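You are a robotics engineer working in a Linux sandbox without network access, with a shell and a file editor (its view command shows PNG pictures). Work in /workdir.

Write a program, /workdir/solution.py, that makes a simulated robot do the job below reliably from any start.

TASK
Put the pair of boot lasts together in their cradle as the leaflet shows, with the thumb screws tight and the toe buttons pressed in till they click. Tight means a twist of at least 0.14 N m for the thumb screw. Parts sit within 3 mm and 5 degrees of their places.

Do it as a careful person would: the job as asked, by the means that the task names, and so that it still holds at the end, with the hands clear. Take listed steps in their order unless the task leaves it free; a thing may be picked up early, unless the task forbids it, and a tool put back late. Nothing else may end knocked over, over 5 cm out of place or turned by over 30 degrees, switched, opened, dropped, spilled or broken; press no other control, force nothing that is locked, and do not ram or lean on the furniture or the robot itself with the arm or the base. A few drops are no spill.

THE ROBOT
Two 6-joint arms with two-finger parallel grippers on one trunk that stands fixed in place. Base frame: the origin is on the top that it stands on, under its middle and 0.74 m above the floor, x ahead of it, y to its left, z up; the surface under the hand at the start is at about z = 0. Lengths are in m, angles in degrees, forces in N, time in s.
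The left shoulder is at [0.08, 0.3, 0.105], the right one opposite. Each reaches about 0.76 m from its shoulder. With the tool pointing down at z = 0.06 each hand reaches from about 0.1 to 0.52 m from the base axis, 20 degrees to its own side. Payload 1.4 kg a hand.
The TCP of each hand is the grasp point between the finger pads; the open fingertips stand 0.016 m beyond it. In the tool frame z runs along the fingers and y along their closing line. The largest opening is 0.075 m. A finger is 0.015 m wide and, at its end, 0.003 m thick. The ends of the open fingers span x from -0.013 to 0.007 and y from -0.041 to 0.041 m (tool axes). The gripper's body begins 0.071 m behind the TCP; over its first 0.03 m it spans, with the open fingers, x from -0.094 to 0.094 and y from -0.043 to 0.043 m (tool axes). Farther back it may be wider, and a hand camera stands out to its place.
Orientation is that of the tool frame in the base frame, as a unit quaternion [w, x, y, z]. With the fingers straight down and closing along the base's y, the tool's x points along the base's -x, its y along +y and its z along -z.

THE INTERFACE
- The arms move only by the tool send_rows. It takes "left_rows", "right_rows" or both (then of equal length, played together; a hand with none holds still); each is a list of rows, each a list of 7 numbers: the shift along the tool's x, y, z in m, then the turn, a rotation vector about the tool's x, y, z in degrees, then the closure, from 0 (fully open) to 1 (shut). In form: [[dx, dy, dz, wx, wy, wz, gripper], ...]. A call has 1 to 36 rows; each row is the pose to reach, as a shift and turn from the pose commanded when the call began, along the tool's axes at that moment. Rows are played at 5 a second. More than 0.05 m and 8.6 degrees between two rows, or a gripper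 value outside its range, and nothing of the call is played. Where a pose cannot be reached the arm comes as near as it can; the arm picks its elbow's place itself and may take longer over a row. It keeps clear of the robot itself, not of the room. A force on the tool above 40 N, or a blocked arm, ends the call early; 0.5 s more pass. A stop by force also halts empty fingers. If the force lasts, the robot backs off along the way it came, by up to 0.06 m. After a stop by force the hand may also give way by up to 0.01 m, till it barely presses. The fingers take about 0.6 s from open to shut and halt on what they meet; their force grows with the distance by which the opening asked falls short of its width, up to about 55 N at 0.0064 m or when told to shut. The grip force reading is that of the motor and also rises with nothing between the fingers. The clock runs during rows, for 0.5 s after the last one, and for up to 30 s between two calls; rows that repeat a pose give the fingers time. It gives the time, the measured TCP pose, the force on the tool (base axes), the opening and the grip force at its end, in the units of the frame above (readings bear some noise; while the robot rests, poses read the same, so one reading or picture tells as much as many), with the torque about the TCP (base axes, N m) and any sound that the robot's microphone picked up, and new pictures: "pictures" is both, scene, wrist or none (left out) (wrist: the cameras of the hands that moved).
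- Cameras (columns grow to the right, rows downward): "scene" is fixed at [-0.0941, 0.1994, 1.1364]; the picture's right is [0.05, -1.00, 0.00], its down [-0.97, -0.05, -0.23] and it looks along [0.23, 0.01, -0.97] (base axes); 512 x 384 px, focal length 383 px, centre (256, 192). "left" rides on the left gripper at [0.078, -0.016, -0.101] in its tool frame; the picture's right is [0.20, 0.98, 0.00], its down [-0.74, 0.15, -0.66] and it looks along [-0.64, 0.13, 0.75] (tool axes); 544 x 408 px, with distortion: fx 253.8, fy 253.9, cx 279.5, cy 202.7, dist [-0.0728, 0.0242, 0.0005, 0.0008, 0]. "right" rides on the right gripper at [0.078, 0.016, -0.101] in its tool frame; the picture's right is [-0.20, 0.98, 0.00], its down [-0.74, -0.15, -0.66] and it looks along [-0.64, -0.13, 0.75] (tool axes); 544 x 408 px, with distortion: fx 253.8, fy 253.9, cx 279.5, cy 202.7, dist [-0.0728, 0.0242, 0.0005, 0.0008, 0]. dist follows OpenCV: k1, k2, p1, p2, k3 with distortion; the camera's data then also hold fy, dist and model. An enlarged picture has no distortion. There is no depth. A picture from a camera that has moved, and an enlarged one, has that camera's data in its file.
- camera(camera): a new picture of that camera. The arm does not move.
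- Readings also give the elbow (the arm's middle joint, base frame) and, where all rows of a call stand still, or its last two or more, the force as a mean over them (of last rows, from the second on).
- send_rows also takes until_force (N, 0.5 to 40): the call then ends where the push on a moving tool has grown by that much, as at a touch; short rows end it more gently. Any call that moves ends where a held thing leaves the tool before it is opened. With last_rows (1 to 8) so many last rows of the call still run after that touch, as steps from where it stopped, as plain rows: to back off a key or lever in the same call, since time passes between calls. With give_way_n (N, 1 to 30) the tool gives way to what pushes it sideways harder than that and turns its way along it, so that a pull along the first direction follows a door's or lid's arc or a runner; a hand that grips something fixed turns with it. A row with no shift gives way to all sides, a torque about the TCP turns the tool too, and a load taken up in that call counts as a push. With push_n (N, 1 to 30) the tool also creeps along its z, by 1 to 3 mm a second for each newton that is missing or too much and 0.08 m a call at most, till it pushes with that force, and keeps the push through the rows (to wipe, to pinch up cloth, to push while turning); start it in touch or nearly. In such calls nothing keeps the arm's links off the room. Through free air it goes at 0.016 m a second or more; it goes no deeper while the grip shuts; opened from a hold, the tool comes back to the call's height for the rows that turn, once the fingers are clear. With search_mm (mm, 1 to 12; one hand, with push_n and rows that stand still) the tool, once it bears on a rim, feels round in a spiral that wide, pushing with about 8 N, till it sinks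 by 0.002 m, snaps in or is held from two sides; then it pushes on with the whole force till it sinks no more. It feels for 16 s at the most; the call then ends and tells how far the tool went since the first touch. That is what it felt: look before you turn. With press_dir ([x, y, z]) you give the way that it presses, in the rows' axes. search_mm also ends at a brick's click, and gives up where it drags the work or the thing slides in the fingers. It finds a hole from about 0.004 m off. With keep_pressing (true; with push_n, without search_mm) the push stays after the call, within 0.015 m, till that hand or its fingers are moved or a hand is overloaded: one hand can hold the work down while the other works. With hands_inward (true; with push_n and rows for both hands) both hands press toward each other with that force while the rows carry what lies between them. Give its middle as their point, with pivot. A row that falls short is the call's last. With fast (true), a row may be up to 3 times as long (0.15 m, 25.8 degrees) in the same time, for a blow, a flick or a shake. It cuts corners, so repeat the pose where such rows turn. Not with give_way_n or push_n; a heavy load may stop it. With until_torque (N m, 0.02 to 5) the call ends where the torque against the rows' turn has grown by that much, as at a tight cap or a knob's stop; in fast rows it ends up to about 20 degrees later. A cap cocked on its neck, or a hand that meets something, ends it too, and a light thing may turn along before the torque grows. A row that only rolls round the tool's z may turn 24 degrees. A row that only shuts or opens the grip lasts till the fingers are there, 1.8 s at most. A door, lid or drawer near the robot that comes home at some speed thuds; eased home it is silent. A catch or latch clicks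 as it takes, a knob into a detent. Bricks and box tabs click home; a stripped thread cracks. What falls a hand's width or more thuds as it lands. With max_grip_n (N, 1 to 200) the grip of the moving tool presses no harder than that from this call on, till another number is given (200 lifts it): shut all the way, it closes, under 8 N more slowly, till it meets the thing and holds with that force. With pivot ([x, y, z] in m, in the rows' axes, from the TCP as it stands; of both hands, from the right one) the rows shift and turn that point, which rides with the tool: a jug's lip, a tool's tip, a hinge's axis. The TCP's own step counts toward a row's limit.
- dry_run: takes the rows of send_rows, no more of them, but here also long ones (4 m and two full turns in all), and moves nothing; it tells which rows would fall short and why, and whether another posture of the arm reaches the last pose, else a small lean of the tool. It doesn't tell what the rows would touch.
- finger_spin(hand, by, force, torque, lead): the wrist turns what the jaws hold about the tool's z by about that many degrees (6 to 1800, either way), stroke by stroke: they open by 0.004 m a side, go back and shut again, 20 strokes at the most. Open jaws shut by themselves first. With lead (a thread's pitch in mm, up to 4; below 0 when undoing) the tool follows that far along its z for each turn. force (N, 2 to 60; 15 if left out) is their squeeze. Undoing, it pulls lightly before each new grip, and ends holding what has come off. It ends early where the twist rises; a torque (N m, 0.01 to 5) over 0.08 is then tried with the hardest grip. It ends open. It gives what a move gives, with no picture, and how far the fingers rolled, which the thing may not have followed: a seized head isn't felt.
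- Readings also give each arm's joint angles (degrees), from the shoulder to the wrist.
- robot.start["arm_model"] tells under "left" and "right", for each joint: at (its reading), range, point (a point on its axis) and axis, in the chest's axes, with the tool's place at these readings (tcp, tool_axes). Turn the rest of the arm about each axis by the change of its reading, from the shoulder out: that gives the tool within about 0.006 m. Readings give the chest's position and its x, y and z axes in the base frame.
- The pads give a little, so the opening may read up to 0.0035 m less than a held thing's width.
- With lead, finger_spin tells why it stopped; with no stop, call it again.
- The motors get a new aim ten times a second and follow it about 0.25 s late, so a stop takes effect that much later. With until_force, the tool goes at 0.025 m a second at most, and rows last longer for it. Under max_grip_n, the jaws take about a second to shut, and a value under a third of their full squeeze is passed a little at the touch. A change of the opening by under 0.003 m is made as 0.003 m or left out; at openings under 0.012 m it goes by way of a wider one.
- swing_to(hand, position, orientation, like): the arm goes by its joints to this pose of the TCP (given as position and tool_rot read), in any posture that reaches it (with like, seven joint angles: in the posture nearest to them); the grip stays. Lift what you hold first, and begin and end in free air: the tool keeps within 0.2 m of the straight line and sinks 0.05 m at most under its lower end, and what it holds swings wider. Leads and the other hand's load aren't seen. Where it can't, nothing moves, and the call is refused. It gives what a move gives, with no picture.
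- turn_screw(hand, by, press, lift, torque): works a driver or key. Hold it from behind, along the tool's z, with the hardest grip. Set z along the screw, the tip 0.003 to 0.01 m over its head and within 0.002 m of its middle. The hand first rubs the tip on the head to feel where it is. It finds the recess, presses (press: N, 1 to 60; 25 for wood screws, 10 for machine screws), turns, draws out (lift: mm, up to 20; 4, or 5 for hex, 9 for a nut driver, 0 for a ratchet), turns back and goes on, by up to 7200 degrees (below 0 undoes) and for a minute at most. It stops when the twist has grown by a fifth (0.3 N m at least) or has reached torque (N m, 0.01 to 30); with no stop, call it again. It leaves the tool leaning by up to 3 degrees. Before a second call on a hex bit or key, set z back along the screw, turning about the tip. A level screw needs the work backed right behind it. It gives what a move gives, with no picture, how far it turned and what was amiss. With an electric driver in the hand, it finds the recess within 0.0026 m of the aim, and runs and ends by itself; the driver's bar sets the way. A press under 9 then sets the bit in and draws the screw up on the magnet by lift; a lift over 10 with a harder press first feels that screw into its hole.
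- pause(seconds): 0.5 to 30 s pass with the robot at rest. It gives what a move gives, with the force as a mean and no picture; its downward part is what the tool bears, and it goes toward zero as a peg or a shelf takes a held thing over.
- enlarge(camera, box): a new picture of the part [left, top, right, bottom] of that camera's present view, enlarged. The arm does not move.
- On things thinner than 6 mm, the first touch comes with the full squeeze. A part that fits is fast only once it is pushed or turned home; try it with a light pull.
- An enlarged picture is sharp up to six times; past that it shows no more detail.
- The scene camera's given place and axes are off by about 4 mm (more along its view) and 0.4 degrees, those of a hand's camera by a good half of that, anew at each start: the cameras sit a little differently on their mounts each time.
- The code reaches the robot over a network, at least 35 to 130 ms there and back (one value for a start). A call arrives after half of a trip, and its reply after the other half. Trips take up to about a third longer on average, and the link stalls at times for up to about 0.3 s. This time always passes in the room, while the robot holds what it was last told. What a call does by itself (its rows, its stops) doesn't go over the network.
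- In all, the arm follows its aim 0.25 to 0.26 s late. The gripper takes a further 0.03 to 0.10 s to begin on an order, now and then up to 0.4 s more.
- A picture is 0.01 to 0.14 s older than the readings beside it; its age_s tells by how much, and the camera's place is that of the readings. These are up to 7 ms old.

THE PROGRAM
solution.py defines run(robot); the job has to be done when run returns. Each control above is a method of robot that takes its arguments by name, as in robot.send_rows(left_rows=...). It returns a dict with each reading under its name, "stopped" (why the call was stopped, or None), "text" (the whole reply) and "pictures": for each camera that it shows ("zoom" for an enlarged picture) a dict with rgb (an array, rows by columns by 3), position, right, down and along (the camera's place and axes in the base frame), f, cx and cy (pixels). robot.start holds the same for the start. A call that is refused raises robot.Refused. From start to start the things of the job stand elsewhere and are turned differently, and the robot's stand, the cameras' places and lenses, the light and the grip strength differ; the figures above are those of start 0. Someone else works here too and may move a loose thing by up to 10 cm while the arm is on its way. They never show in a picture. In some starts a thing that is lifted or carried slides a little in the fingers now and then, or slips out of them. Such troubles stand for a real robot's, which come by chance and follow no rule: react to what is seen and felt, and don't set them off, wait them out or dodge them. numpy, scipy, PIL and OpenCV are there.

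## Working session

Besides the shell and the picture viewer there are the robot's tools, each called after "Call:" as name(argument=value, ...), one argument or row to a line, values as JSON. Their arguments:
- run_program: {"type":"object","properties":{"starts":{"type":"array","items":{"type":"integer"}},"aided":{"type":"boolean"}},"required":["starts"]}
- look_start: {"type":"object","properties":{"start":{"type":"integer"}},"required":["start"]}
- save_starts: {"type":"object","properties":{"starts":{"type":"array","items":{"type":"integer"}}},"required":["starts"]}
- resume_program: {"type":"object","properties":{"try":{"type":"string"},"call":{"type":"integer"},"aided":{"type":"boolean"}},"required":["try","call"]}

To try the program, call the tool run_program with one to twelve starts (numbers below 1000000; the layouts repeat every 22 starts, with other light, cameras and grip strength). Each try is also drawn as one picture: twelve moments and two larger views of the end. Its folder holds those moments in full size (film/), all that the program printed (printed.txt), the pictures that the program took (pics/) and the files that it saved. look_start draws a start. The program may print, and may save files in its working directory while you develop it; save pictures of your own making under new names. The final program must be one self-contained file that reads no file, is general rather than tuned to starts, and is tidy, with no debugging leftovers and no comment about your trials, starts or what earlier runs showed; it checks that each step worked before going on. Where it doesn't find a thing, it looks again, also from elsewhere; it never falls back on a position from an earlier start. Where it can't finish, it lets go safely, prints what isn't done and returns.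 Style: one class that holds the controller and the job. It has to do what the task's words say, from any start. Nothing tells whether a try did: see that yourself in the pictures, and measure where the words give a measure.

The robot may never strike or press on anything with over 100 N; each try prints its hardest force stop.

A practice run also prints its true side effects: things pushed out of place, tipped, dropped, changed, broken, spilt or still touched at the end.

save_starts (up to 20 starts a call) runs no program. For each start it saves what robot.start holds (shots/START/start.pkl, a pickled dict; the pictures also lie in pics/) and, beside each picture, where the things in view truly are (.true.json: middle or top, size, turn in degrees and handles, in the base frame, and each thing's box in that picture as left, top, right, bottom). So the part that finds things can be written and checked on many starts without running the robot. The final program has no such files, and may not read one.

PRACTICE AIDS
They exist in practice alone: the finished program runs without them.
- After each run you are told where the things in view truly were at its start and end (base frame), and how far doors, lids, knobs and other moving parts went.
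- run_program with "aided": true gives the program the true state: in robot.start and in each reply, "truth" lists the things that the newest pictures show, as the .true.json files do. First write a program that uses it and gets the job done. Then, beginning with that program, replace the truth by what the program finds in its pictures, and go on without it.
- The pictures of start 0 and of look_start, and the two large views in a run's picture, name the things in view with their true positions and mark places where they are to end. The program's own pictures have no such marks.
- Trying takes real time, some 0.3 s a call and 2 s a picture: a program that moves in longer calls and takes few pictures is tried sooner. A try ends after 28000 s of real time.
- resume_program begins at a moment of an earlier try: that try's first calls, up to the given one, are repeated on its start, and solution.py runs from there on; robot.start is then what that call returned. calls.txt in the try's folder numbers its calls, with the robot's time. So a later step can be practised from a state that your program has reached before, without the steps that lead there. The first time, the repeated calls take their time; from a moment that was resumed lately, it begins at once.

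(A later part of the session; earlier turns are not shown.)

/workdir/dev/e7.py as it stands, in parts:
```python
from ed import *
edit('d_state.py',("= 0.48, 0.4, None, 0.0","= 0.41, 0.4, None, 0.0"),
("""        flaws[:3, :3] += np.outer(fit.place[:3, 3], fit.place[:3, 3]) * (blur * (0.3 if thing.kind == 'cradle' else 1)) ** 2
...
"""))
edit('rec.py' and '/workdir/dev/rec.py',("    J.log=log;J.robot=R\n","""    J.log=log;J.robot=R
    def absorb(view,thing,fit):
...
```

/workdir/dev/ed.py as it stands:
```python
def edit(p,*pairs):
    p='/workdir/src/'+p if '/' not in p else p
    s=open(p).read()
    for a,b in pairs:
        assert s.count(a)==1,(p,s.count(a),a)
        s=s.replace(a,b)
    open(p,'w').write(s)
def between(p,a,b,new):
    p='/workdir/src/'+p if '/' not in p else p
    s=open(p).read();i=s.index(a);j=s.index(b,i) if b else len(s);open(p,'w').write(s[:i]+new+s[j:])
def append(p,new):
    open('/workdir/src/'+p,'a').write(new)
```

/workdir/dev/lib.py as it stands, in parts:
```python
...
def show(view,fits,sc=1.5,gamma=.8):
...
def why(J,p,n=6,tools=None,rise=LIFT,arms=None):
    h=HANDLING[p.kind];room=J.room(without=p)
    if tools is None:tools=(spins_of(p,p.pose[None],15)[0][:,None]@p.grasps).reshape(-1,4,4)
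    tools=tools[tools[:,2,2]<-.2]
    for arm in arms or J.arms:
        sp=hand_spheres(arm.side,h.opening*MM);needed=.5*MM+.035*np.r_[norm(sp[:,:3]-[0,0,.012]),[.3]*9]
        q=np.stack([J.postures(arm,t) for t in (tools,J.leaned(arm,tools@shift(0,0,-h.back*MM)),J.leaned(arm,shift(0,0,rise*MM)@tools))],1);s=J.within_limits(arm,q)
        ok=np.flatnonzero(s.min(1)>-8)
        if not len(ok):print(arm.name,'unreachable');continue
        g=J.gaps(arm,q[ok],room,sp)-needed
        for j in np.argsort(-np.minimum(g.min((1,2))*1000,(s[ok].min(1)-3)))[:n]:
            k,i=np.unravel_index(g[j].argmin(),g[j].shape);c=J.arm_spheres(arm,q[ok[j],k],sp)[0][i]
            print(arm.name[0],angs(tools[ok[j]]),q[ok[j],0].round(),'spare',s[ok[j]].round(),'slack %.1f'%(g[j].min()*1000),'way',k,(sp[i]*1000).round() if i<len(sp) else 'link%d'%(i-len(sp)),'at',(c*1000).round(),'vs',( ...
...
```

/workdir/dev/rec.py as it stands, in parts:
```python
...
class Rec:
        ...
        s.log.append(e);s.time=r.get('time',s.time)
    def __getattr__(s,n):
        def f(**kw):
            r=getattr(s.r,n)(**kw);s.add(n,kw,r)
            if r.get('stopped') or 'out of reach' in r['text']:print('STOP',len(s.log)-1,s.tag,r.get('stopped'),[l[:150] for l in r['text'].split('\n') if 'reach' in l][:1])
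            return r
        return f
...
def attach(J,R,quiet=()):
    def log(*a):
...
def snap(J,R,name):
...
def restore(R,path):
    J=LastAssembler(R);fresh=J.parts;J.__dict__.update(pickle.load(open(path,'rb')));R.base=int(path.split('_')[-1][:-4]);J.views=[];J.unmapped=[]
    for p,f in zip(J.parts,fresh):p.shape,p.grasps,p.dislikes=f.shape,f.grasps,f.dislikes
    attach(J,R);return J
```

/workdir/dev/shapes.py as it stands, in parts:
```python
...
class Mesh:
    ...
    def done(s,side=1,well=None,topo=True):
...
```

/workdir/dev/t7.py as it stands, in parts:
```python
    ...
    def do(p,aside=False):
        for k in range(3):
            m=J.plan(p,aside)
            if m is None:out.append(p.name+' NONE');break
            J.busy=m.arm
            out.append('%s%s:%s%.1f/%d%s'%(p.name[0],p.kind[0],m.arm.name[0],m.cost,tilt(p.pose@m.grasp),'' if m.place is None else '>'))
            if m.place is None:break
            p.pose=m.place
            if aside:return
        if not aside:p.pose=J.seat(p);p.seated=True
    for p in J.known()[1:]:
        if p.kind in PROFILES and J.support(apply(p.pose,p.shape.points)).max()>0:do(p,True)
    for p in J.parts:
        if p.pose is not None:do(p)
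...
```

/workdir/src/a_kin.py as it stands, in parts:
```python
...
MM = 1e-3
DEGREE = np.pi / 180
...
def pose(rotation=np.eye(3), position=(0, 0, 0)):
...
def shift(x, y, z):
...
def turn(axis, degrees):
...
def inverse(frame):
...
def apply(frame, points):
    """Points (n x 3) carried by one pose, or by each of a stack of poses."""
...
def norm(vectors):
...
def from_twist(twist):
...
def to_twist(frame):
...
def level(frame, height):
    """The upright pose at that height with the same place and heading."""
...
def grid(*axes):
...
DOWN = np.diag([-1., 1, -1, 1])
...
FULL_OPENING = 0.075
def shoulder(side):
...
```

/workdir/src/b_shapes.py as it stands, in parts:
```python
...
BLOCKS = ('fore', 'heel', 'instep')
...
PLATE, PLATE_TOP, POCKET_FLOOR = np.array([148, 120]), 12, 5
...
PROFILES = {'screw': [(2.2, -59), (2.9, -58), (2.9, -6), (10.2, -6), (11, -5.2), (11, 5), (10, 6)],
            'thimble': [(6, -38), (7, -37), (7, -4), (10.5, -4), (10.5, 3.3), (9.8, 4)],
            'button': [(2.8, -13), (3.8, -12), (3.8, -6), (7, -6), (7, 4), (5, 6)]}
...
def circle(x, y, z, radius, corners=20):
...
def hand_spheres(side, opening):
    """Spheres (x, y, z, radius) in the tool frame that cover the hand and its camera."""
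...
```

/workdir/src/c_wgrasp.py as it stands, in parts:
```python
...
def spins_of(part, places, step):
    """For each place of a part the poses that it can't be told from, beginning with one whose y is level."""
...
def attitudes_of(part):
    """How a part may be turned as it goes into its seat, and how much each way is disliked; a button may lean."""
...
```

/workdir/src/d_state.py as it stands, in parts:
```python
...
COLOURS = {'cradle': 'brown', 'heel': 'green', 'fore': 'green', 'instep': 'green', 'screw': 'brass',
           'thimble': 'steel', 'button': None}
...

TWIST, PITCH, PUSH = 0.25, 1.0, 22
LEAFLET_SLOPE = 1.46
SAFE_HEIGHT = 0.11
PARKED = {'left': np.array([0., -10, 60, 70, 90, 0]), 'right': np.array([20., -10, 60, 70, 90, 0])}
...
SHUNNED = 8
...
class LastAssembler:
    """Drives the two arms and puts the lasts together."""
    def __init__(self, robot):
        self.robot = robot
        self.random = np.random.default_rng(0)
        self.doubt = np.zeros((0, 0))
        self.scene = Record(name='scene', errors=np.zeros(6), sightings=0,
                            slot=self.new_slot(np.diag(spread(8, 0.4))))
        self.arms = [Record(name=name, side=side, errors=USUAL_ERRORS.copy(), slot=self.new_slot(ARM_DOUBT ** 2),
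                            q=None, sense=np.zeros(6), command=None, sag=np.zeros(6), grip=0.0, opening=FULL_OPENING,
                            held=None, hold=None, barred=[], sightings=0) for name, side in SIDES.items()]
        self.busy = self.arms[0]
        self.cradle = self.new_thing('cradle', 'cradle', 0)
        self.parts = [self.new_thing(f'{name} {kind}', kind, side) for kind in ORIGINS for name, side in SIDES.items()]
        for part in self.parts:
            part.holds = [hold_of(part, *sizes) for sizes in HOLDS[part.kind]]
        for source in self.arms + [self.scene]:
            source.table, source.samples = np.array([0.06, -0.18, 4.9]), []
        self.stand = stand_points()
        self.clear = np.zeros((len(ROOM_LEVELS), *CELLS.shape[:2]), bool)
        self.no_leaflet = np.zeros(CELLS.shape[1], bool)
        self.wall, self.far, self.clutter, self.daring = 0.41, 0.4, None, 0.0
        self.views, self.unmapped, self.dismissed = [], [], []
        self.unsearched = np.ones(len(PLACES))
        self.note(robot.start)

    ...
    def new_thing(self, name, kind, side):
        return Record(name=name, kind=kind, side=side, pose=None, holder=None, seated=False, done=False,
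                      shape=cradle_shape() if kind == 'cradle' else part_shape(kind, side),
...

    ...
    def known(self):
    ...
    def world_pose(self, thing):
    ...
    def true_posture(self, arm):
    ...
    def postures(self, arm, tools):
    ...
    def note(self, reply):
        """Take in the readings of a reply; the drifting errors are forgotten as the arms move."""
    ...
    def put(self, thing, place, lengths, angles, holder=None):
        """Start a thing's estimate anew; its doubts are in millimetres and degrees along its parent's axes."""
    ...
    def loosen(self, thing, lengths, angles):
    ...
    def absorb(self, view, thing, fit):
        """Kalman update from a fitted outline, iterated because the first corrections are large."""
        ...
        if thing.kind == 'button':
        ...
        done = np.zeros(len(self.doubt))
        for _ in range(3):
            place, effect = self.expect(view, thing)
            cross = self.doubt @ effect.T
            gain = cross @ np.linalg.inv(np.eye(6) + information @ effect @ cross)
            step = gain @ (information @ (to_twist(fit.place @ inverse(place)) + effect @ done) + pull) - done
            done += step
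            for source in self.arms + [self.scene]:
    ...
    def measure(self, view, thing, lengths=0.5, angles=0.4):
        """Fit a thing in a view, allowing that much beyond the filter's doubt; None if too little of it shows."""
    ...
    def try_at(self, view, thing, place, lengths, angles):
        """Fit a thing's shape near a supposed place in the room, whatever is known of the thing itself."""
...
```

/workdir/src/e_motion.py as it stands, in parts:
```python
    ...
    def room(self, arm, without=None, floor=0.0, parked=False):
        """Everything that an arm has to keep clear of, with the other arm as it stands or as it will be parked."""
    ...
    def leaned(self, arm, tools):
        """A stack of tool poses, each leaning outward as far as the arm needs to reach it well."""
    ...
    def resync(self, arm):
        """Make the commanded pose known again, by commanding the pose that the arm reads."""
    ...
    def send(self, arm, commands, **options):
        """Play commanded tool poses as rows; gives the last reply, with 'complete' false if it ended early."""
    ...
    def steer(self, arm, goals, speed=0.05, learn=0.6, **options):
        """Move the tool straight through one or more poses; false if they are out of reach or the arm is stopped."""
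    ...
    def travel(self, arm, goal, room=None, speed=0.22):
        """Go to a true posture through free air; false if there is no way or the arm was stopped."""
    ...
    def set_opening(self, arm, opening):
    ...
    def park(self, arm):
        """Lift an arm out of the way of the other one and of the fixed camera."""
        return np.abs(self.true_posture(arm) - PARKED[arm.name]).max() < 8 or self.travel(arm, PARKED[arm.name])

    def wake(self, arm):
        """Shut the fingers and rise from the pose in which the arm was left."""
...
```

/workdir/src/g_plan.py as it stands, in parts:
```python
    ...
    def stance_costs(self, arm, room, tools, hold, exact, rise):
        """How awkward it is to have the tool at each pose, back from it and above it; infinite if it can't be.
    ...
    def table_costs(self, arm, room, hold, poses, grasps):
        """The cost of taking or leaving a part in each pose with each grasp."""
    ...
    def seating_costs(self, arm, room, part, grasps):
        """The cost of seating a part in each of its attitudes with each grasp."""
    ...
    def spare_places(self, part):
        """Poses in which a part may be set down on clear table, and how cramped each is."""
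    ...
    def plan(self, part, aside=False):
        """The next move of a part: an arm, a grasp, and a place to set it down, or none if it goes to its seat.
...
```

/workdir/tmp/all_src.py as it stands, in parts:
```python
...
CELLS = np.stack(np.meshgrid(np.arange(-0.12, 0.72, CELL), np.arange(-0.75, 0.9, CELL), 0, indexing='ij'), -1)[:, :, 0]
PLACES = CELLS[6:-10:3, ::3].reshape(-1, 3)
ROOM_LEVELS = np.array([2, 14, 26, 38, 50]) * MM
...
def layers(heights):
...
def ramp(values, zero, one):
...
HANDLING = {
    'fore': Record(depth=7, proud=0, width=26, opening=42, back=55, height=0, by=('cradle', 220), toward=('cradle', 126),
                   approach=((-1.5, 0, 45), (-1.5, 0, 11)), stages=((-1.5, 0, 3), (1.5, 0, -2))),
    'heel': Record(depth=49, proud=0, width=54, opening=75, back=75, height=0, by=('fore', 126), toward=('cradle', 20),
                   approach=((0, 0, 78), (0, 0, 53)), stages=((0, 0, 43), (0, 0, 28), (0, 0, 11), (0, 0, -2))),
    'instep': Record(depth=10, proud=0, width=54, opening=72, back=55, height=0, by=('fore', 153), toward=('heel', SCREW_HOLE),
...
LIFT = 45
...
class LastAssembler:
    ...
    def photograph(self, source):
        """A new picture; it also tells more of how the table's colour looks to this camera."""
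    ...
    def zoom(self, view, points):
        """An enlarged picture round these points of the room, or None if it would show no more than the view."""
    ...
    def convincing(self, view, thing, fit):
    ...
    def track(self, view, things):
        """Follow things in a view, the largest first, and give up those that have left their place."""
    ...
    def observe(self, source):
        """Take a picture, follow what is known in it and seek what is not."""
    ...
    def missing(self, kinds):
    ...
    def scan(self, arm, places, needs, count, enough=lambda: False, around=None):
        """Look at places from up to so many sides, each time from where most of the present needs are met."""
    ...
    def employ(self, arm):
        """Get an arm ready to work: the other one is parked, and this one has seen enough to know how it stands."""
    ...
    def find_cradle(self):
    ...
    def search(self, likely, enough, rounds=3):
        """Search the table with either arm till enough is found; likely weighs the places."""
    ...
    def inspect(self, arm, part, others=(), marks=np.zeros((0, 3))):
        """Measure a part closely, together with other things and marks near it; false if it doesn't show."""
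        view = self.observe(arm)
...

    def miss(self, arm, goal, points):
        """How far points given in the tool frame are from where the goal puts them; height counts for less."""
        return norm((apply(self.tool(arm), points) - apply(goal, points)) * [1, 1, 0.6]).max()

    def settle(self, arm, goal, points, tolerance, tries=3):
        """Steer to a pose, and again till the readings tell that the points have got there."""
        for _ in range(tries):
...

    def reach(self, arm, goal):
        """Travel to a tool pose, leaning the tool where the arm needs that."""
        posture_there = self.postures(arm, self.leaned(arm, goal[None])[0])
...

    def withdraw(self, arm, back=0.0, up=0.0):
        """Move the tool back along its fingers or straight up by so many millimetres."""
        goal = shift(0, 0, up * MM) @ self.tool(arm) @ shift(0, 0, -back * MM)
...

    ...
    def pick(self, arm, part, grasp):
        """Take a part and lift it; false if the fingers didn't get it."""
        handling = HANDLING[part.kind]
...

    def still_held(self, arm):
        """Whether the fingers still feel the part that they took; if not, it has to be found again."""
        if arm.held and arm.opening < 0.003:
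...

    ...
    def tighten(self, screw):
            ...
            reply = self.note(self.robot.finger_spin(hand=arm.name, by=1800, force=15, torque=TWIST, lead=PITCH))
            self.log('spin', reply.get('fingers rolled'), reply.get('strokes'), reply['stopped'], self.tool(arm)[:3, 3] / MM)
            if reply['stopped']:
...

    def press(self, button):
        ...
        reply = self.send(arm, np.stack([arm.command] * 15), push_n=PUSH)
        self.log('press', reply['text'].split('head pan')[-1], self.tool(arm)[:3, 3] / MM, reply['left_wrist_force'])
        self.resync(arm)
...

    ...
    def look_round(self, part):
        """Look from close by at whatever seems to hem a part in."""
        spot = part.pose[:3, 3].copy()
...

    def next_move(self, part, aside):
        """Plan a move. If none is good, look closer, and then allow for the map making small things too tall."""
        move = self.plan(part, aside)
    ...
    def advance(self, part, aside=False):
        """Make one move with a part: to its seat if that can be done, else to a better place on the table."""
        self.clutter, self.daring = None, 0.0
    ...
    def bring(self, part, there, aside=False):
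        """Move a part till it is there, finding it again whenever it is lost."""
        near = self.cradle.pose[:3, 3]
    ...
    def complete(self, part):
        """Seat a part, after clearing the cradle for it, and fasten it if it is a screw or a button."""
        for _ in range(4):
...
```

```bash
cd /workdir/dev; cat > ../src/h_handle.py <<'E'

    # ------------------------------------------------------------------------------- taking and leaving

    def inspect(self, arm, part, others=(), marks=np.zeros((0, 3))):
        """Measure a part closely, together with other things and marks near it; false if it doesn't show."""
        def enlarged():
            points = np.r_[apply(self.world_pose(part), part.shape.sparse), marks]
            close = self.zoom(view, points) if part.kind in PROFILES else None
            return close is not None and part.name in self.track(close, [part, *others])

        view = self.observe(arm)
        seen = part.pose is not None and (enlarged() or part.name in view.seen)
        if not seen and part.pose is not None:
            fit = self.measure(view, part, 3 if part.holder else 7, 7)
            seen = self.convincing(view, part, fit) and fit.share > 0.5
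            if seen:
                self.loosen(part, 5, 1 if part.holder and part.kind == 'button' else 7)
                self.absorb(view, part, fit)
                enlarged()
        return seen and part.pose is not None

    def miss(self, arm, goal, points):
        """How far points given in the tool frame are from where the goal puts them; height counts for less."""
        return norm((apply(self.tool(arm), points) - apply(goal, points)) * [1, 1, 0.6]).max()

    def settle(self, arm, goal, points, tolerance, tries=3):
        """Steer to a pose, and again till the readings tell that the points have got there."""
        for _ in range(tries):
            if self.miss(arm, goal, points) > tolerance and not self.steer(arm, goal):
                return False
        return True

    def reach(self, arm, goal):
        """Travel to a tool pose, leaning the tool where the arm needs that."""
        return self.travel(arm, self.postures(arm, self.leaned(arm, goal[None])[0]))

    def withdraw(self, arm, back=0.0, up=0.0):
        """Move the tool back along its fingers or straight up by so many millimetres."""
        goal = shift(0, 0, up * MM) @ self.tool(arm) @ shift(0, 0, -back * MM)
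        return self.steer(arm, self.leaned(arm, goal[None]), 0.07, 0.4)

    def shun(self, arm, tool):
        """Keep later plans away from a tool pose that has failed."""
        arm.barred += [q for q in self.postures(arm, tool[None]) if np.isfinite(q).all()]

    def lose(self, part):
        """Give up what was known of a part's place, except where to begin the search."""
        if part.pose is not None:
            part.last_seen = self.world_pose(part)[:3, 3]
        if part.holder:
            part.holder.held = None
        part.pose, part.holder, part.seated, part.done, self.views = None, None, False, False, []

    def approach(self, arm, part, grasp, hold):
        """Bring the fingers by sight to a grasp on a part; false if they can't or the part isn't where it was."""
        thought = part.pose
        self.set_opening(arm, min(arm.opening, hold.opening * MM))
        if not self.reach(arm, part.pose @ grasp @ shift(0, 0, -hold.back * MM)):
            self.shun(arm, thought @ grasp)
            return False
        self.set_opening(arm, hold.opening * MM)
        if not part.seated:
            self.loosen(part, (1.5, 1.5, 0.2), (0.1, 0.1, 2))
        seen = self.inspect(arm, part)
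        if not seen and part.pose is not None and self.withdraw(arm, up=LIFT):
            seen = self.inspect(arm, part)
            self.withdraw(arm, up=-LIFT * seen)
        if not seen:
            self.shun(arm, thought @ grasp)
            self.lose(part)
            return False
        if norm(apply(part.pose, part.shape.sparse) - apply(thought, part.shape.sparse)).max() > 0.008:
            return False
        if self.steer(arm, self.leaned(arm, (part.pose @ grasp @ shift(0, 0, -0.02))[None])):
            self.inspect(arm, part)
            tolerance = (1.5 if part.kind in BLOCKS else 0.9) * MM
            if part.pose is not None and self.settle(arm, part.pose @ grasp, np.array([[0, 0, 0.014]]), tolerance):
                return True
        self.shun(arm, thought @ grasp)
        self.withdraw(arm, hold.back)
        return False

    def pick(self, arm, part, grasp, hold):
        """Take a part and lift it; false if the fingers didn't get it."""
        if not self.approach(arm, part, grasp, hold):
            return False
        held = inverse(self.tool(arm)) @ part.pose
        self.set_opening(arm, 0.0)
        self.log('closed', part.name, arm.opening, to_twist(grasp @ held))
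        if arm.opening < (EMPTY if part.kind in BLOCKS else 0.6 * hold.width * MM):
            self.set_opening(arm, hold.opening * MM)
            self.withdraw(arm, hold.back)
            self.lose(part)
            return False
        if part.kind in PROFILES and hold.across:
            squared = from_twist(np.r_[0, 0, 0, np.cross([0, held[1, 2], 0], held[:3, 2])]) @ held
            self.put(part, pose(squared[:3, :3], held[:3, 3] * [1, 0, 1]), (1.2, 0.4, 1.2), (1, 2, 1), arm)
        else:
            self.put(part, held, 2, 2.5, arm)
        arm.held, arm.hold, part.seated = part, hold, False
        self.withdraw(arm, up=LIFT)
        return self.still_held(arm)

    def still_held(self, arm):
        """Whether the fingers still feel the part that they took; if not, it has to be found again."""
        if arm.held and arm.opening < EMPTY:
            self.log('slipped', arm.held.name, self.world_pose(arm.held)[:3, 3])
            self.lose(arm.held)
        return arm.held is not None

    def let_go(self, arm):
        """Ease off, open the fingers round the held part and draw them back."""
        part = arm.held
        place = self.world_pose(part)
        self.steer(arm, self.tool(arm), learn=0)
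        self.set_opening(arm, arm.hold.opening * MM)
        arm.held = None
        self.put(part, place, 1.5, 2)
        self.withdraw(arm, arm.hold.back)

    def carry(self, arm, goals, costs):
        """Carry the held part to the cheapest of some poses that can be reached; gives its index or None."""
        for _ in range(4):
            if not self.still_held(arm):
                break
            prices = costs(self.room(arm), inverse(arm.held.pose)[None])[:, 0]
            if not np.isfinite(prices.min(initial=np.inf)):
                break
            tool = goals[prices.argmin()] @ inverse(arm.held.pose)
            if self.reach(arm, tool):
                return prices.argmin()
            if self.still_held(arm):
                self.shun(arm, tool)
        return None

    def set_down(self, arm, part, places, dislikes):
        """Leave the held part on the table, at whichever of these places is best."""
        spins = spins_of(part, places, 7.5)
        poses, dislikes = spins.reshape(-1, 4, 4), np.repeat(dislikes, spins.shape[1])[:, None]
        chosen = self.carry(arm, shift(0, 0, LIFT * MM) @ poses,
                            lambda room, grasps: self.table_costs(arm, room, arm.hold, poses, grasps) + dislikes)
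        if chosen is None:
            return
        place = poses[chosen]
        self.loosen(part, 0.7, 1.5)
        self.inspect(arm, part)
        for height in (7, 0.5):
            if self.still_held(arm):
                self.steer(arm, shift(0, 0, height * MM) @ place @ inverse(part.pose), learn=0.6 * (height > 1))
        if self.still_held(arm):
            self.let_go(arm)
            level_place = shift(*part.pose[:2, 3], place[2, 3]) @ pose(place[:3, :3])
            self.put(part, level_place, (2, 2, 0.3), (0.2, 0.2, 3) if part.kind in BLOCKS else (1, 1, 8))
            if not self.inspect(arm, part):
                self.lose(part)

    # ------------------------------------------------------------------------------- fitting

    def beneath(self, part):
        """The cradle and the seated blocks of the last that a part belongs to."""
        return [self.cradle] + [other for other in self.parts if other.seated and other.side == part.side
                                and other.kind in BLOCKS and other is not part]

    def insert(self, arm, part):
        """Carry the held part to its seat, aim it by sight, lower it in and let go; false if it hasn't gone in."""
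        handling, attitudes = HANDLING[part.kind], attitudes_of(part)[0]

        def goal(offset):
            return self.seat(part) @ shift(*np.multiply(offset, MM)) @ attitudes[chosen] @ inverse(part.pose)

        chosen = self.carry(arm, self.seat(part) @ shift(*np.multiply(handling.approach[0], MM)) @ attitudes,
                            lambda room, grasps: self.seating_costs(arm, room, part, grasps))
        if chosen is None:
            return False
        bottom = part.shape.sparse[:, 2].min()
        foot = part.shape.sparse[part.shape.sparse[:, 2] < bottom + 0.005]
        mouth = circle(0, 0, bottom / MM + handling.depth, 14) * MM
        for attempt in range(6):
            self.loosen(part, 0.5, 1)
            for offset in handling.approach[1:] * (attempt == 0) + handling.approach[-1:] * 2:
                if self.still_held(arm):
                    seen = self.inspect(arm, part, self.beneath(part), apply(self.seat(part), mouth))
                if not self.still_held(arm):
                    return False
                self.log('aim', part.name, seen, round(self.miss(arm, goal(offset), apply(part.pose, foot)) / MM, 1))
                aside = (attempt > 1) * 1.2 * turn(Z, 100 * attempt)[:3, 0]
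                self.settle(arm, goal(offset + aside), apply(part.pose, foot), 0.7 * MM)
            if self.lower(arm, part, lambda offset: goal(offset + aside), feel=attempt > 0 and part.kind == 'button'):
                self.let_go(arm)
                return True
            if not self.still_held(arm):
                return False
            self.steer(arm, goal(handling.approach[-1]), learn=0)
        self.shun(arm, goal(handling.stages[-1]))
        self.steer(arm, self.leaned(arm, goal(handling.approach[0])[None]))
        return False

    def lower(self, arm, part, goal, feel):
        """Lower the held part stage by stage, feeling round for the hole if need be; false where it stays above."""
        def stuck():
            return (self.tool(arm)[2, 3] - goal(offset)[2, 3]) / MM + min(offset[2], 0) > HANDLING[part.kind].slack

        for offset in HANDLING[part.kind].stages:
            self.steer(arm, goal(offset), 0.025, 0)
            if feel and self.still_held(arm) and stuck():
                self.log('feel', (self.tool(arm)[2, 3] - goal(offset)[2, 3]) / MM + min(offset[2], 0))
                self.push_down(arm, 8, 5, search_mm=3)
                if self.still_held(arm):
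                    self.steer(arm, goal(offset), 0.025, 0)
            if not self.still_held(arm):
                return False
            self.log('stage', offset, to_twist(inverse(self.seat(part)) @ self.world_pose(part)) / np.r_[[MM] * 3, [DEGREE] * 3])
            if stuck():
                return False
        return True

    def push_down(self, arm, force, rows, **options):
        """Press straight down with a force, and ease off again."""
        reply = self.send(arm, np.stack([arm.command] * rows), push_n=force, press_dir=(-arm.command[2, :3]).tolist(),
                          **options)
        self.log('pushed', force, reply['text'].split('head pan')[-1].split('\n')[1:], self.tool(arm)[:3, 3] / MM, reply[arm.name + '_wrist_force'])
        self.resync(arm)
        return reply

    def lean_of(self, view, button):
        """The best fitting of the poses that a button can have in its socket: upright, or leaning on the rim."""
        seat = self.seat(button)
        leaning = turn(Z, np.arange(0, 360, 30)) @ shift(3.7 * MM, 0, 0) @ turn(Y, 43) @ shift(0, 0, 3.5 * MM)
        places = [seat, *seat @ leaning]
        view = self.zoom(view, apply(seat, 1.6 * button.shape.sparse)) or view
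        fits = [self.try_at(view, button, place, 0.7, 1.5 if place is seat else 4) for place in places]
        scores = [(fit.matched - 0.3).sum() / np.sqrt(fit.count) if fit else -9 for fit in fits]
        self.log('lean', np.array(scores))
        return places[np.argmax(scores + 0.5 * (np.arange(len(scores)) == 0))]

    def in_seat(self, part):
        off, block = inverse(self.seat(part)) @ part.pose, part.kind in BLOCKS
        return (norm(off[:2, 3]) < 3 * MM and off[2, 3] < (2.5 + 1.5 * HANDLING[part.kind].proud + (not block)) * MM
                and off[2, 2] > np.cos((2.5 if block else 12) * DEGREE))

    def check_seated(self, arm, part):
        """Look, if need be from a second place, whether a part that was let go lies in its seat."""
        released = part.pose
        for again in (False, True):
            if again and not self.withdraw(arm, up=LIFT):
                break
            if part.kind == 'button':
                self.put(part, self.seat(part), 1, 2)
                self.put(part, self.lean_of(self.photograph(arm), part), 1, 3)
            elif part.kind in PROFILES:
                self.put(part, self.seat(part) @ shift(0, 0, HANDLING[part.kind].proud * MM), (0.7, 0.7, 3), 2)
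            else:
                self.put(part, level(released, self.seat(part)[2, 3]), 1.5, 1.2)
            seen = self.inspect(arm, part, self.beneath(part))
            self.log('seated?', part.name, seen and to_twist(inverse(self.seat(part)) @ part.pose) / np.r_[[MM] * 3, [DEGREE] * 3])
            part.seated = seen and self.in_seat(part)
            if part.seated:
                break
        if not seen:
            self.lose(part)
        elif part.seated and part.kind in BLOCKS:
            self.put(part, level(part.pose, self.seat(part)[2, 3]), (0.7, 0.7, 0.2), (0.15, 0.15, 0.7))

    # ------------------------------------------------------------------------------- fastening

    def stances(self, part, spot, sweep, leans, hold):
        """Tool poses over a seated part that have it at a spot in the tool frame, and their costs for each arm.

        From each the hand has to be able to roll through the sweep.
        """
        headings, leans = grid(np.arange(0, 360, 10), leans).T
        grasps = turn(Z, headings) @ DOWN @ turn(Y, leans) @ shift(*np.negative(spot) * MM)
        tools = (pose(position=part.pose[:3, 3]) @ grasps)[:, None] @ turn(Z, sweep)
        return grasps, np.array([
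            self.stance_costs(arm, self.room(arm, without=part, parked=True), tools, hold, 0, 0).max(1)
            + np.abs(leans) / 10 + 0.7 * (arm is not self.busy) for arm in self.arms])

    def stand_over(self, part, spot, sweep, leans, opening):
        """Bring a hand to the best stance over a seated part; gives the arm, or None."""
        hold = Record(opening=opening, back=35)
        grasps, costs = self.stances(part, spot, sweep, leans, hold)
        if not np.isfinite(costs.min()):
            return None
        arm, best = np.unravel_index(costs.argmin(), costs.shape)
        arm = self.arms[arm]
        self.put(part, pose(position=part.pose[:3, 3]), (0.7, 0.7, 1), 1)
        self.employ(arm)
        self.log('over', part.name, arm.name, costs.min())
        return arm if part.seated and self.approach(arm, part, grasps[best], hold) else None

    def stands_proud(self, arm, part):
        """By how many millimetres a seated turned part is seen to stand above its final place; NaN if unseen."""
        self.put(part, self.seat(part) @ shift(0, 0, HANDLING[part.kind].proud / 2 * MM), (0.7, 0.7, 2), 1.5)
        if not self.inspect(arm, part, self.beneath(part)):
            return np.nan
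        self.log('proud', part.name, (part.pose[:3, 3] - self.seat(part)[:3, 3]) / MM)
        return (part.pose[2, 3] - self.seat(part)[2, 3]) / MM

    def tighten(self, screw):
        """Spin a screw down by its head; true if it twice stands the twist and its head is seen to be down."""
        arm = self.stand_over(screw, (0, 0, 12), np.arange(-60, 61, 30), [0], 30)
        if arm is None:
            return False
        tight = 0
        for _ in range(8):
            reply = self.note(self.robot.finger_spin(hand=arm.name, by=1800, force=15, torque=TWIST, lead=PITCH))
            self.log('spin', reply.get('fingers rolled'), reply.get('strokes'), reply['stopped'], self.tool(arm)[:3, 3] / MM)
            held_back = 'torque' in (reply['stopped'] or '')
            tight = held_back * (tight + 1)
            if tight == 2 or reply['stopped'] and not held_back:
                break
        arm.grip = 1 - min(1, arm.opening / FULL_OPENING)
        self.resync(arm)
        self.withdraw(arm, 25)
        return self.stands_proud(arm, screw) < 2 and tight == 2

    def press(self, button):
        """Press a button with the shut fingertips, harder each time, till it clicks."""
        arm = self.stand_over(button, (1.5, 0, 25), [0], (0, -8, 8, -16, 16), 0)
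        if arm is None:
            return False
        for force in PUSHES:
            clicked = 'click' in self.push_down(arm, force, 15)['text']
            if clicked:
                break
        self.withdraw(arm, 35)
        self.check_seated(arm, button)
        return clicked and button.seated
E
cat > ../src/i_job.py <<'E'

    # ------------------------------------------------------------------------------- the job

    def find(self, part):
        """Search for a missing part, first round where it was last seen."""
        distances = norm(PLACES[:, :2] - (self.cradle.pose[:3, 3] if part.last_seen is None else part.last_seen)[:2])
        self.unsearched = np.maximum(self.unsearched, ramp(distances, 0.2, 0.12) * (part.last_seen is not None))
        self.dismissed = []
        likely = ramp(distances, 0.65, 0.45) if part.last_seen is None else 0.02 + ramp(distances, 0.2, 0.1)
        self.search(likely, lambda: part.pose is not None)
        return part.pose is not None

    def look_round(self, part):
        """Look from close by at whatever seems to hem a part in."""
        spot = part.pose[:3, 3].copy()
        near = norm(CELLS[..., :2] - spot[:2]) < 0.13
        arm = min(self.arms, key=lambda arm: norm(shoulder(arm.side) - spot) + 0.1 * (arm is not self.busy))
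        self.employ(arm)
        self.scan(arm, layers(ROOM_LEVELS)[:, near].reshape(-1, 3), lambda: 0.02 + ~self.clear[:, near].ravel(), 4,
                  around=spot)

    def next_move(self, part, aside):
        """Plan a move. If none is good, look closer, and then allow for the map making small things too tall."""
        self.clutter, self.daring = None, 0.0
        move = self.plan(part, aside)
        if move is None or move.cost > 14:
            self.look_round(part)
            for self.daring in (0.0, 0.012, 0.026):
                self.clutter = None
                move = self.plan(part, aside) if part.pose is not None else None
                if move:
                    break
        if move and (move.arm is not self.busy or move.arm.sightings < 2):
            self.employ(move.arm)
            move = self.plan(part, aside) if part.pose is not None else None
        return move

    def advance(self, part, aside):
        """Make one move with a part: to its seat if that can be done, else to a better place on the table."""
        move = self.next_move(part, aside)
        self.log('move', part.name, move and (move.arm.name, round(move.cost, 1), move.place is None, move.hold.opening, self.daring))
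        if move is None:
            return False
        arm = move.arm
        self.employ(arm)
        source = part.pose
        if source is None or not self.pick(arm, part, move.grasp, move.hold):
            return True
        self.inspect(arm, part)
        self.log('in hand', to_twist(move.grasp @ part.pose) / np.r_[[MM] * 3, [DEGREE] * 3])
        if move.place is not None:
            self.set_down(arm, part, move.place[None], [0])
        elif self.insert(arm, part):
            self.check_seated(arm, part)
        self.put_away(arm, source)
        return True

    def put_away(self, arm, source=None):
        """Set down whatever a hand still holds: on clear table, or else where it was taken from."""
        for _ in range(2):
            if self.still_held(arm):
                places, cramped = self.spare_places(arm.held)
                self.set_down(arm, arm.held, places[:200], cramped[:200])
            if self.still_held(arm):
                arm.barred = []
        if self.still_held(arm) and source is not None:
            self.set_down(arm, arm.held, source[None], [0])

    def in_the_way(self, part):
        local = apply(inverse(self.cradle.pose) @ part.pose, part.shape.points)
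        return part.kind in PROFILES and not part.seated and np.all(np.abs(local[:, :2]) < PLATE * MM + 0.005, 1).any()

    def bring(self, part, there, aside=False):
        """Move a part till it is there, finding it again whenever it is lost."""
        for _ in range(8):
            if part.holder or part.pose is None and not self.find(part):
                return False
            if there():
                return True
            if not self.advance(part, aside):
                break
        return part.pose is not None and not part.holder and there()

    def complete(self, part):
        """Seat a part, after clearing the cradle for it, and fasten it if it is a screw or a button."""
        for _ in range(3):
            for arm in self.arms:
                arm.barred = []
                self.put_away(arm)
            if any(arm.held for arm in self.arms):
                return
            for other in self.parts if part.kind in BLOCKS else []:
                if other.pose is not None and self.in_the_way(other):
                    self.bring(other, lambda: not self.in_the_way(other), aside=True)
            for _ in range(3):
                if not part.done and self.bring(part, lambda: part.seated):
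                    part.done = {'screw': self.tighten, 'button': self.press}.get(part.kind, bool)(part)
                if not part.seated:
                    break
            if part.done or part.pose is None:
                return

    def begin(self):
        """Raise the arms and look the table over; false if there is no cradle."""
        for arm in self.arms:
            self.wake(arm)
        if not self.find_cradle():
            return False
        self.search(ramp(np.abs(PLACES[:, 1] - self.cradle.pose[1, 3]), 0.65, 0.45),
                    lambda: not self.missing(COLOURS), 1)
        return True

    def review(self):
        """Look the work over once more; what has left its place counts as not done."""
        marks = np.concatenate([apply(self.seat(part), part.shape.sparse[:12]) for part in self.parts])
        self.scan(self.busy, marks, lambda: np.ones(len(marks)), 2)
        for part in self.parts:
            if part.seated and not self.in_seat(part):
                part.seated = part.done = False

    def assemble(self):
        """Go through the leaflet's steps; a part waits till the blocks under it are in."""
        for part in self.parts:
            under = [other for other in self.parts[:self.parts.index(part)]
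                     if other.side == part.side and other.kind in BLOCKS]
            if not part.done and all(other.done for other in under):
                try:
                    self.complete(part)
                except self.robot.Refused:
                    self.resync(self.busy)
                self.log('DONE' if part.done else 'FAILED', part.name)

    def finish(self):
        """Let go of anything that is still held, as low as it will go, and take the hands clear."""
        for arm in self.arms:
            self.put_away(arm)
            if self.still_held(arm):
                height = apply(self.world_pose(arm.held), arm.held.shape.points)[:, 2].min()
                self.steer(arm, shift(0, 0, -height) @ self.tool(arm), learn=0, until_force=6)
                self.let_go(arm)
        for arm in self.arms:
            self.park(arm)

    def work(self):
        if self.begin():
            for _ in range(2):
                if not all(part.done for part in self.parts):
                    self.assemble()
                    self.review()
        self.finish()
        undone = [f'{part.name} ({"not fastened" if part.seated else "not in place"})'
                  for part in self.parts if not part.done]
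        print('Not done: ' + ', '.join(undone) if undone else 'Both lasts are assembled in the cradle.')


def run(robot):
    LastAssembler(robot).work()
E
cat > e.py <<'E'
from ed import *
edit('d_state.py',("TWIST, PITCH, PUSH = 0.25, 1.0, 22\n","# The twist that a screw is given (N m), its thread's pitch (mm) and the forces tried on a button (N).\nTWIST, PITCH, PUSHES = 0.25, 1.0, (14, 22, 30)\nEMPTY = 0.003\n"),
("pose=None, holder=None, seated=False, done=False,","pose=None, last_seen=None, holder=None, seated=False, done=False,"))
edit('e_motion.py',("""        return np.abs(self.true_posture(arm) - PARKED[arm.name]).max() < 8 or self.travel(arm, PARKED[arm.name])
""","""        for _ in range(3):
            if np.abs(self.true_posture(arm) - PARKED[arm.name]).max() < 8 or self.travel(arm, PARKED[arm.name]):
                return
            arm.barred = [q for q in arm.barred if norm(q - PARKED[arm.name]) > 2 * SHUNNED]
            self.withdraw(arm, up=LIFT)
"""))
edit('i_job.py',("""        for part in self.parts:
            under = [other for other in self.parts[:self.parts.index(part)]
                     if other.side == part.side and other.kind in BLOCKS]
""","""        for index, part in enumerate(self.parts):
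            under = [other for other in self.parts[:index] if other.side == part.side and other.kind in BLOCKS]
"""))
for f in ('rec.py','lib.py'):
    edit('/workdir/dev/'+f,("p.shape,p.grasps,p.dislikes=f.shape,f.grasps,f.dislikes","p.shape,p.holds=f.shape,f.holds;p.__dict__.setdefault('last_seen',None)\n    for a in J.arms:a.__dict__.setdefault('barred',[])"))
edit('/workdir/dev/lib.py',("h=HANDLING[p.kind];room=J.room(without=p)\n    if tools is None:tools=(spins_of(p,p.pose[None],15)[0][:,None]@p.grasps)","h=p.holds[int(os.environ.get('H',0))];room=J.room((arms or J.arms)[0],without=p,parked=True)\n    if tools is None:tools=(spins_of(p,p.pose[None],15)[0][:,None]@h.grasps)"),
("        sp=hand_spheres(arm.side,h.opening*MM);","        room=J.room(arm,without=p,parked=True);sp=hand_spheres(arm.side,h.opening*MM);"))
edit('/workdir/dev/t7.py',("            m=J.plan(p,aside)\n","            for J.daring in (0,.012,.026):\n                J.clutter=None;m=J.plan(p,aside)\n                if m:break\n"),
("'' if m.place is None else '>'))","'' if m.place is None else '>')+('*%d'%[h is m.hold for h in p.holds].index(True) if m.hold is not p.holds[0] else '')+('!' if J.daring else ''))"),
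("p.seated=True\n    for p in J.known()[1:]","p.seated=True\n        if not aside and p.kind in('screw','button'):\n            c=J.stances(p,*(((0,0,12),np.arange(-60,61,30),[0],Record(opening=30,back=35)) if p.kind=='screw' else ((1.5,0,25),[0],(0,-8,8,-16,16),Record(opening=0,back=35))))[1];out.append('(%.1f)'%c.min())\n    for p in J.known()[1:]"))
E
python3 e.py; export OMP_NUM_THREADS=1 OPENBLAS_NUM_THREADS=1
cat > x8.py <<'E'
def go(R):
    J=LastAssembler(R);attach(J,R)
    complete=J.complete
    def c(p):complete(p);snap(J,R,p.name)
    J.complete=c
    J.work()
E
python3 - <<'E'
s=open('rec.py').read()
s=s.replace("    def __getattr__(s,n):\n","    def dry_run(s,**kw):\n        r=s.r.dry_run(**kw);s.log.append({'call':'dry_run','kw':{},'pictures':{},'text':r['text']});return r\n    def __getattr__(s,n):\n")
open('rec.py','w').write(s)
E
(python3 t7.py '[0,4,7,11,13]' > ../tmp/t7a.txt 2>&1 &  python3 t7.py '[6,10,16,17,18]' > ../tmp/t7b.txt 2>&1; wait); cat ../tmp/t7a.txt ../tmp/t7b.txt
```

```text
0 ls:l5.0/1> rt:l1.6/-7> lf:l2.0/-23 rf:l0.3/0 lh:l0.4/-15 rh:l0.4/-15 li:l5.1/-30 ri:l3.8/0 ls:l1.5/-15 (1.7) rs:l7.7/-10>*1 rs:l1.3/-15 (1.7) lt:l0.3/-23 rt:l0.3/-23 63
4 ls:r8.5/-8>*2 lf:r3.1/-15> lf:l1.0/0 rf:l9.4/0> rf:l0.3/-7 lh:l0.4/-15 rh:l0.4/-15 li:l1.2/-23 ri:l3.9/-7 ls:l1.5/-15 (1.7) rs:l3.7/-9> rs:l1.3/-15 (1.7) lt:l0.3/-23 rt:l0.4/-30 lb:l3.8/-45 (0.2) right button NONE (0.2) 50
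7 rs:r8.0/-39> lb:r7.4/-8> lf:r3.0/-30 rf:l1.0/-7 lh:l0.7/-15 rh:l0.4/-15 li:r1.7/-15 ri:l1.4/-7 ls:l1.5/-14 (1.9) rs:l2.4/-7 (1.6) lt:l0.4/-23 right thimble NONE lb:r4.6/30 (0.3) 42
11 lt:l1.6/-15> rb:l6.7/-8> lf:l3.0/-30 rf:l1.5/-23 lh:l0.4/-15 rh:l0.4/-15 li:l1.2/-23 ri:l0.7/-15 ls:l1.6/-14 (1.7) rs:l4.7/-2> rs:l1.3/-15 (1.7) lt:l0.3/-23 rt:l0.3/-23 left button NONE (0.2) rb:l4.3/-45 (0.2) 75
13 lb:l10.8/8>*1 lf:l1.8/-15 rf:l0.3/0 lh:l2.7/0> lh:l0.5/-15 rh:l0.4/-15 li:l1.2/-23 ri:l0.6/-7 ls:l1.9/-14 (1.7) rs:l8.8/17>*3 rs:l1.3/-15 (1.7) lt:l0.4/-23 rt:l0.5/-38 lb:l3.8/-45 (0.2) rb:l11.6/-3>*3 rb:l4.3/-45 (0.2) 49
6 lf:l0.4/-7 rf:l0.3/-7 lh:l0.4/-15 rh:l0.5/-15 li:l0.8/-7 ri:l4.1/-15 ls:l3.7/17> ls:l1.4/-15 (1.7) rs:l9.1/-47>*2 rs:l1.7/-15 (1.7) lt:l0.3/-23 rt:l0.7/-53 28
10 ls:l6.3/-16> lf:l0.3/0 rf:l0.2/0 lh:l0.4/-15 rh:l0.4/-15 li:l1.1/-23 ri:l1.0/-15 ls:l1.7/-15 (1.7) rs:l8.1/32>*2 rs:l1.3/-15 (1.7) lt:l0.3/-23 rt:l0.6/-45 lb:r9.6/-38> lb:l4.6/30 (0.2) rb:l8.7/0> rb:l4.3/-45 (0.2) 39
16 ls:l4.7/-2> lf:l0.3/0 rf:l0.4/0 lh:l0.4/-15 rh:l0.6/-15 li:l0.7/-15 ls:l1.4/-15 (1.7) lt:l0.3/-23 rt:l1.8/-53 rb:l10.9/-37>*2 rb:l3.6/-45 (0.2) 31
17 lf:l0.8/-15 rf:l1.5/-23 lh:l1.5/-23 rh:l0.4/-15 li:r1.8/-7 ri:l1.5/-15 ls:l5.4/-6> ls:l1.9/-22 (inf) rs:l10.2/-40>*2 rs:l2.0/-15 (2.0) lt:l0.4/-30 rt:l0.6/-23 lb:r4.4/-45 (0.2) rb:l5.2/-38 (0.2) 28
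18 lf:l0.2/-7 rf:l8.5/0> rf:l0.3/0 lh:l0.4/-15 rh:l0.5/-15 li:l0.7/-15 ls:l4.5/-28 (1.7) rs:l4.7/-46> rs:l1.6/-15 (1.7) lt:l0.3/-23 lb:l33.8/-15> lb:l33.7/-15> lb:l33.7/-15> (0.2) 43
```

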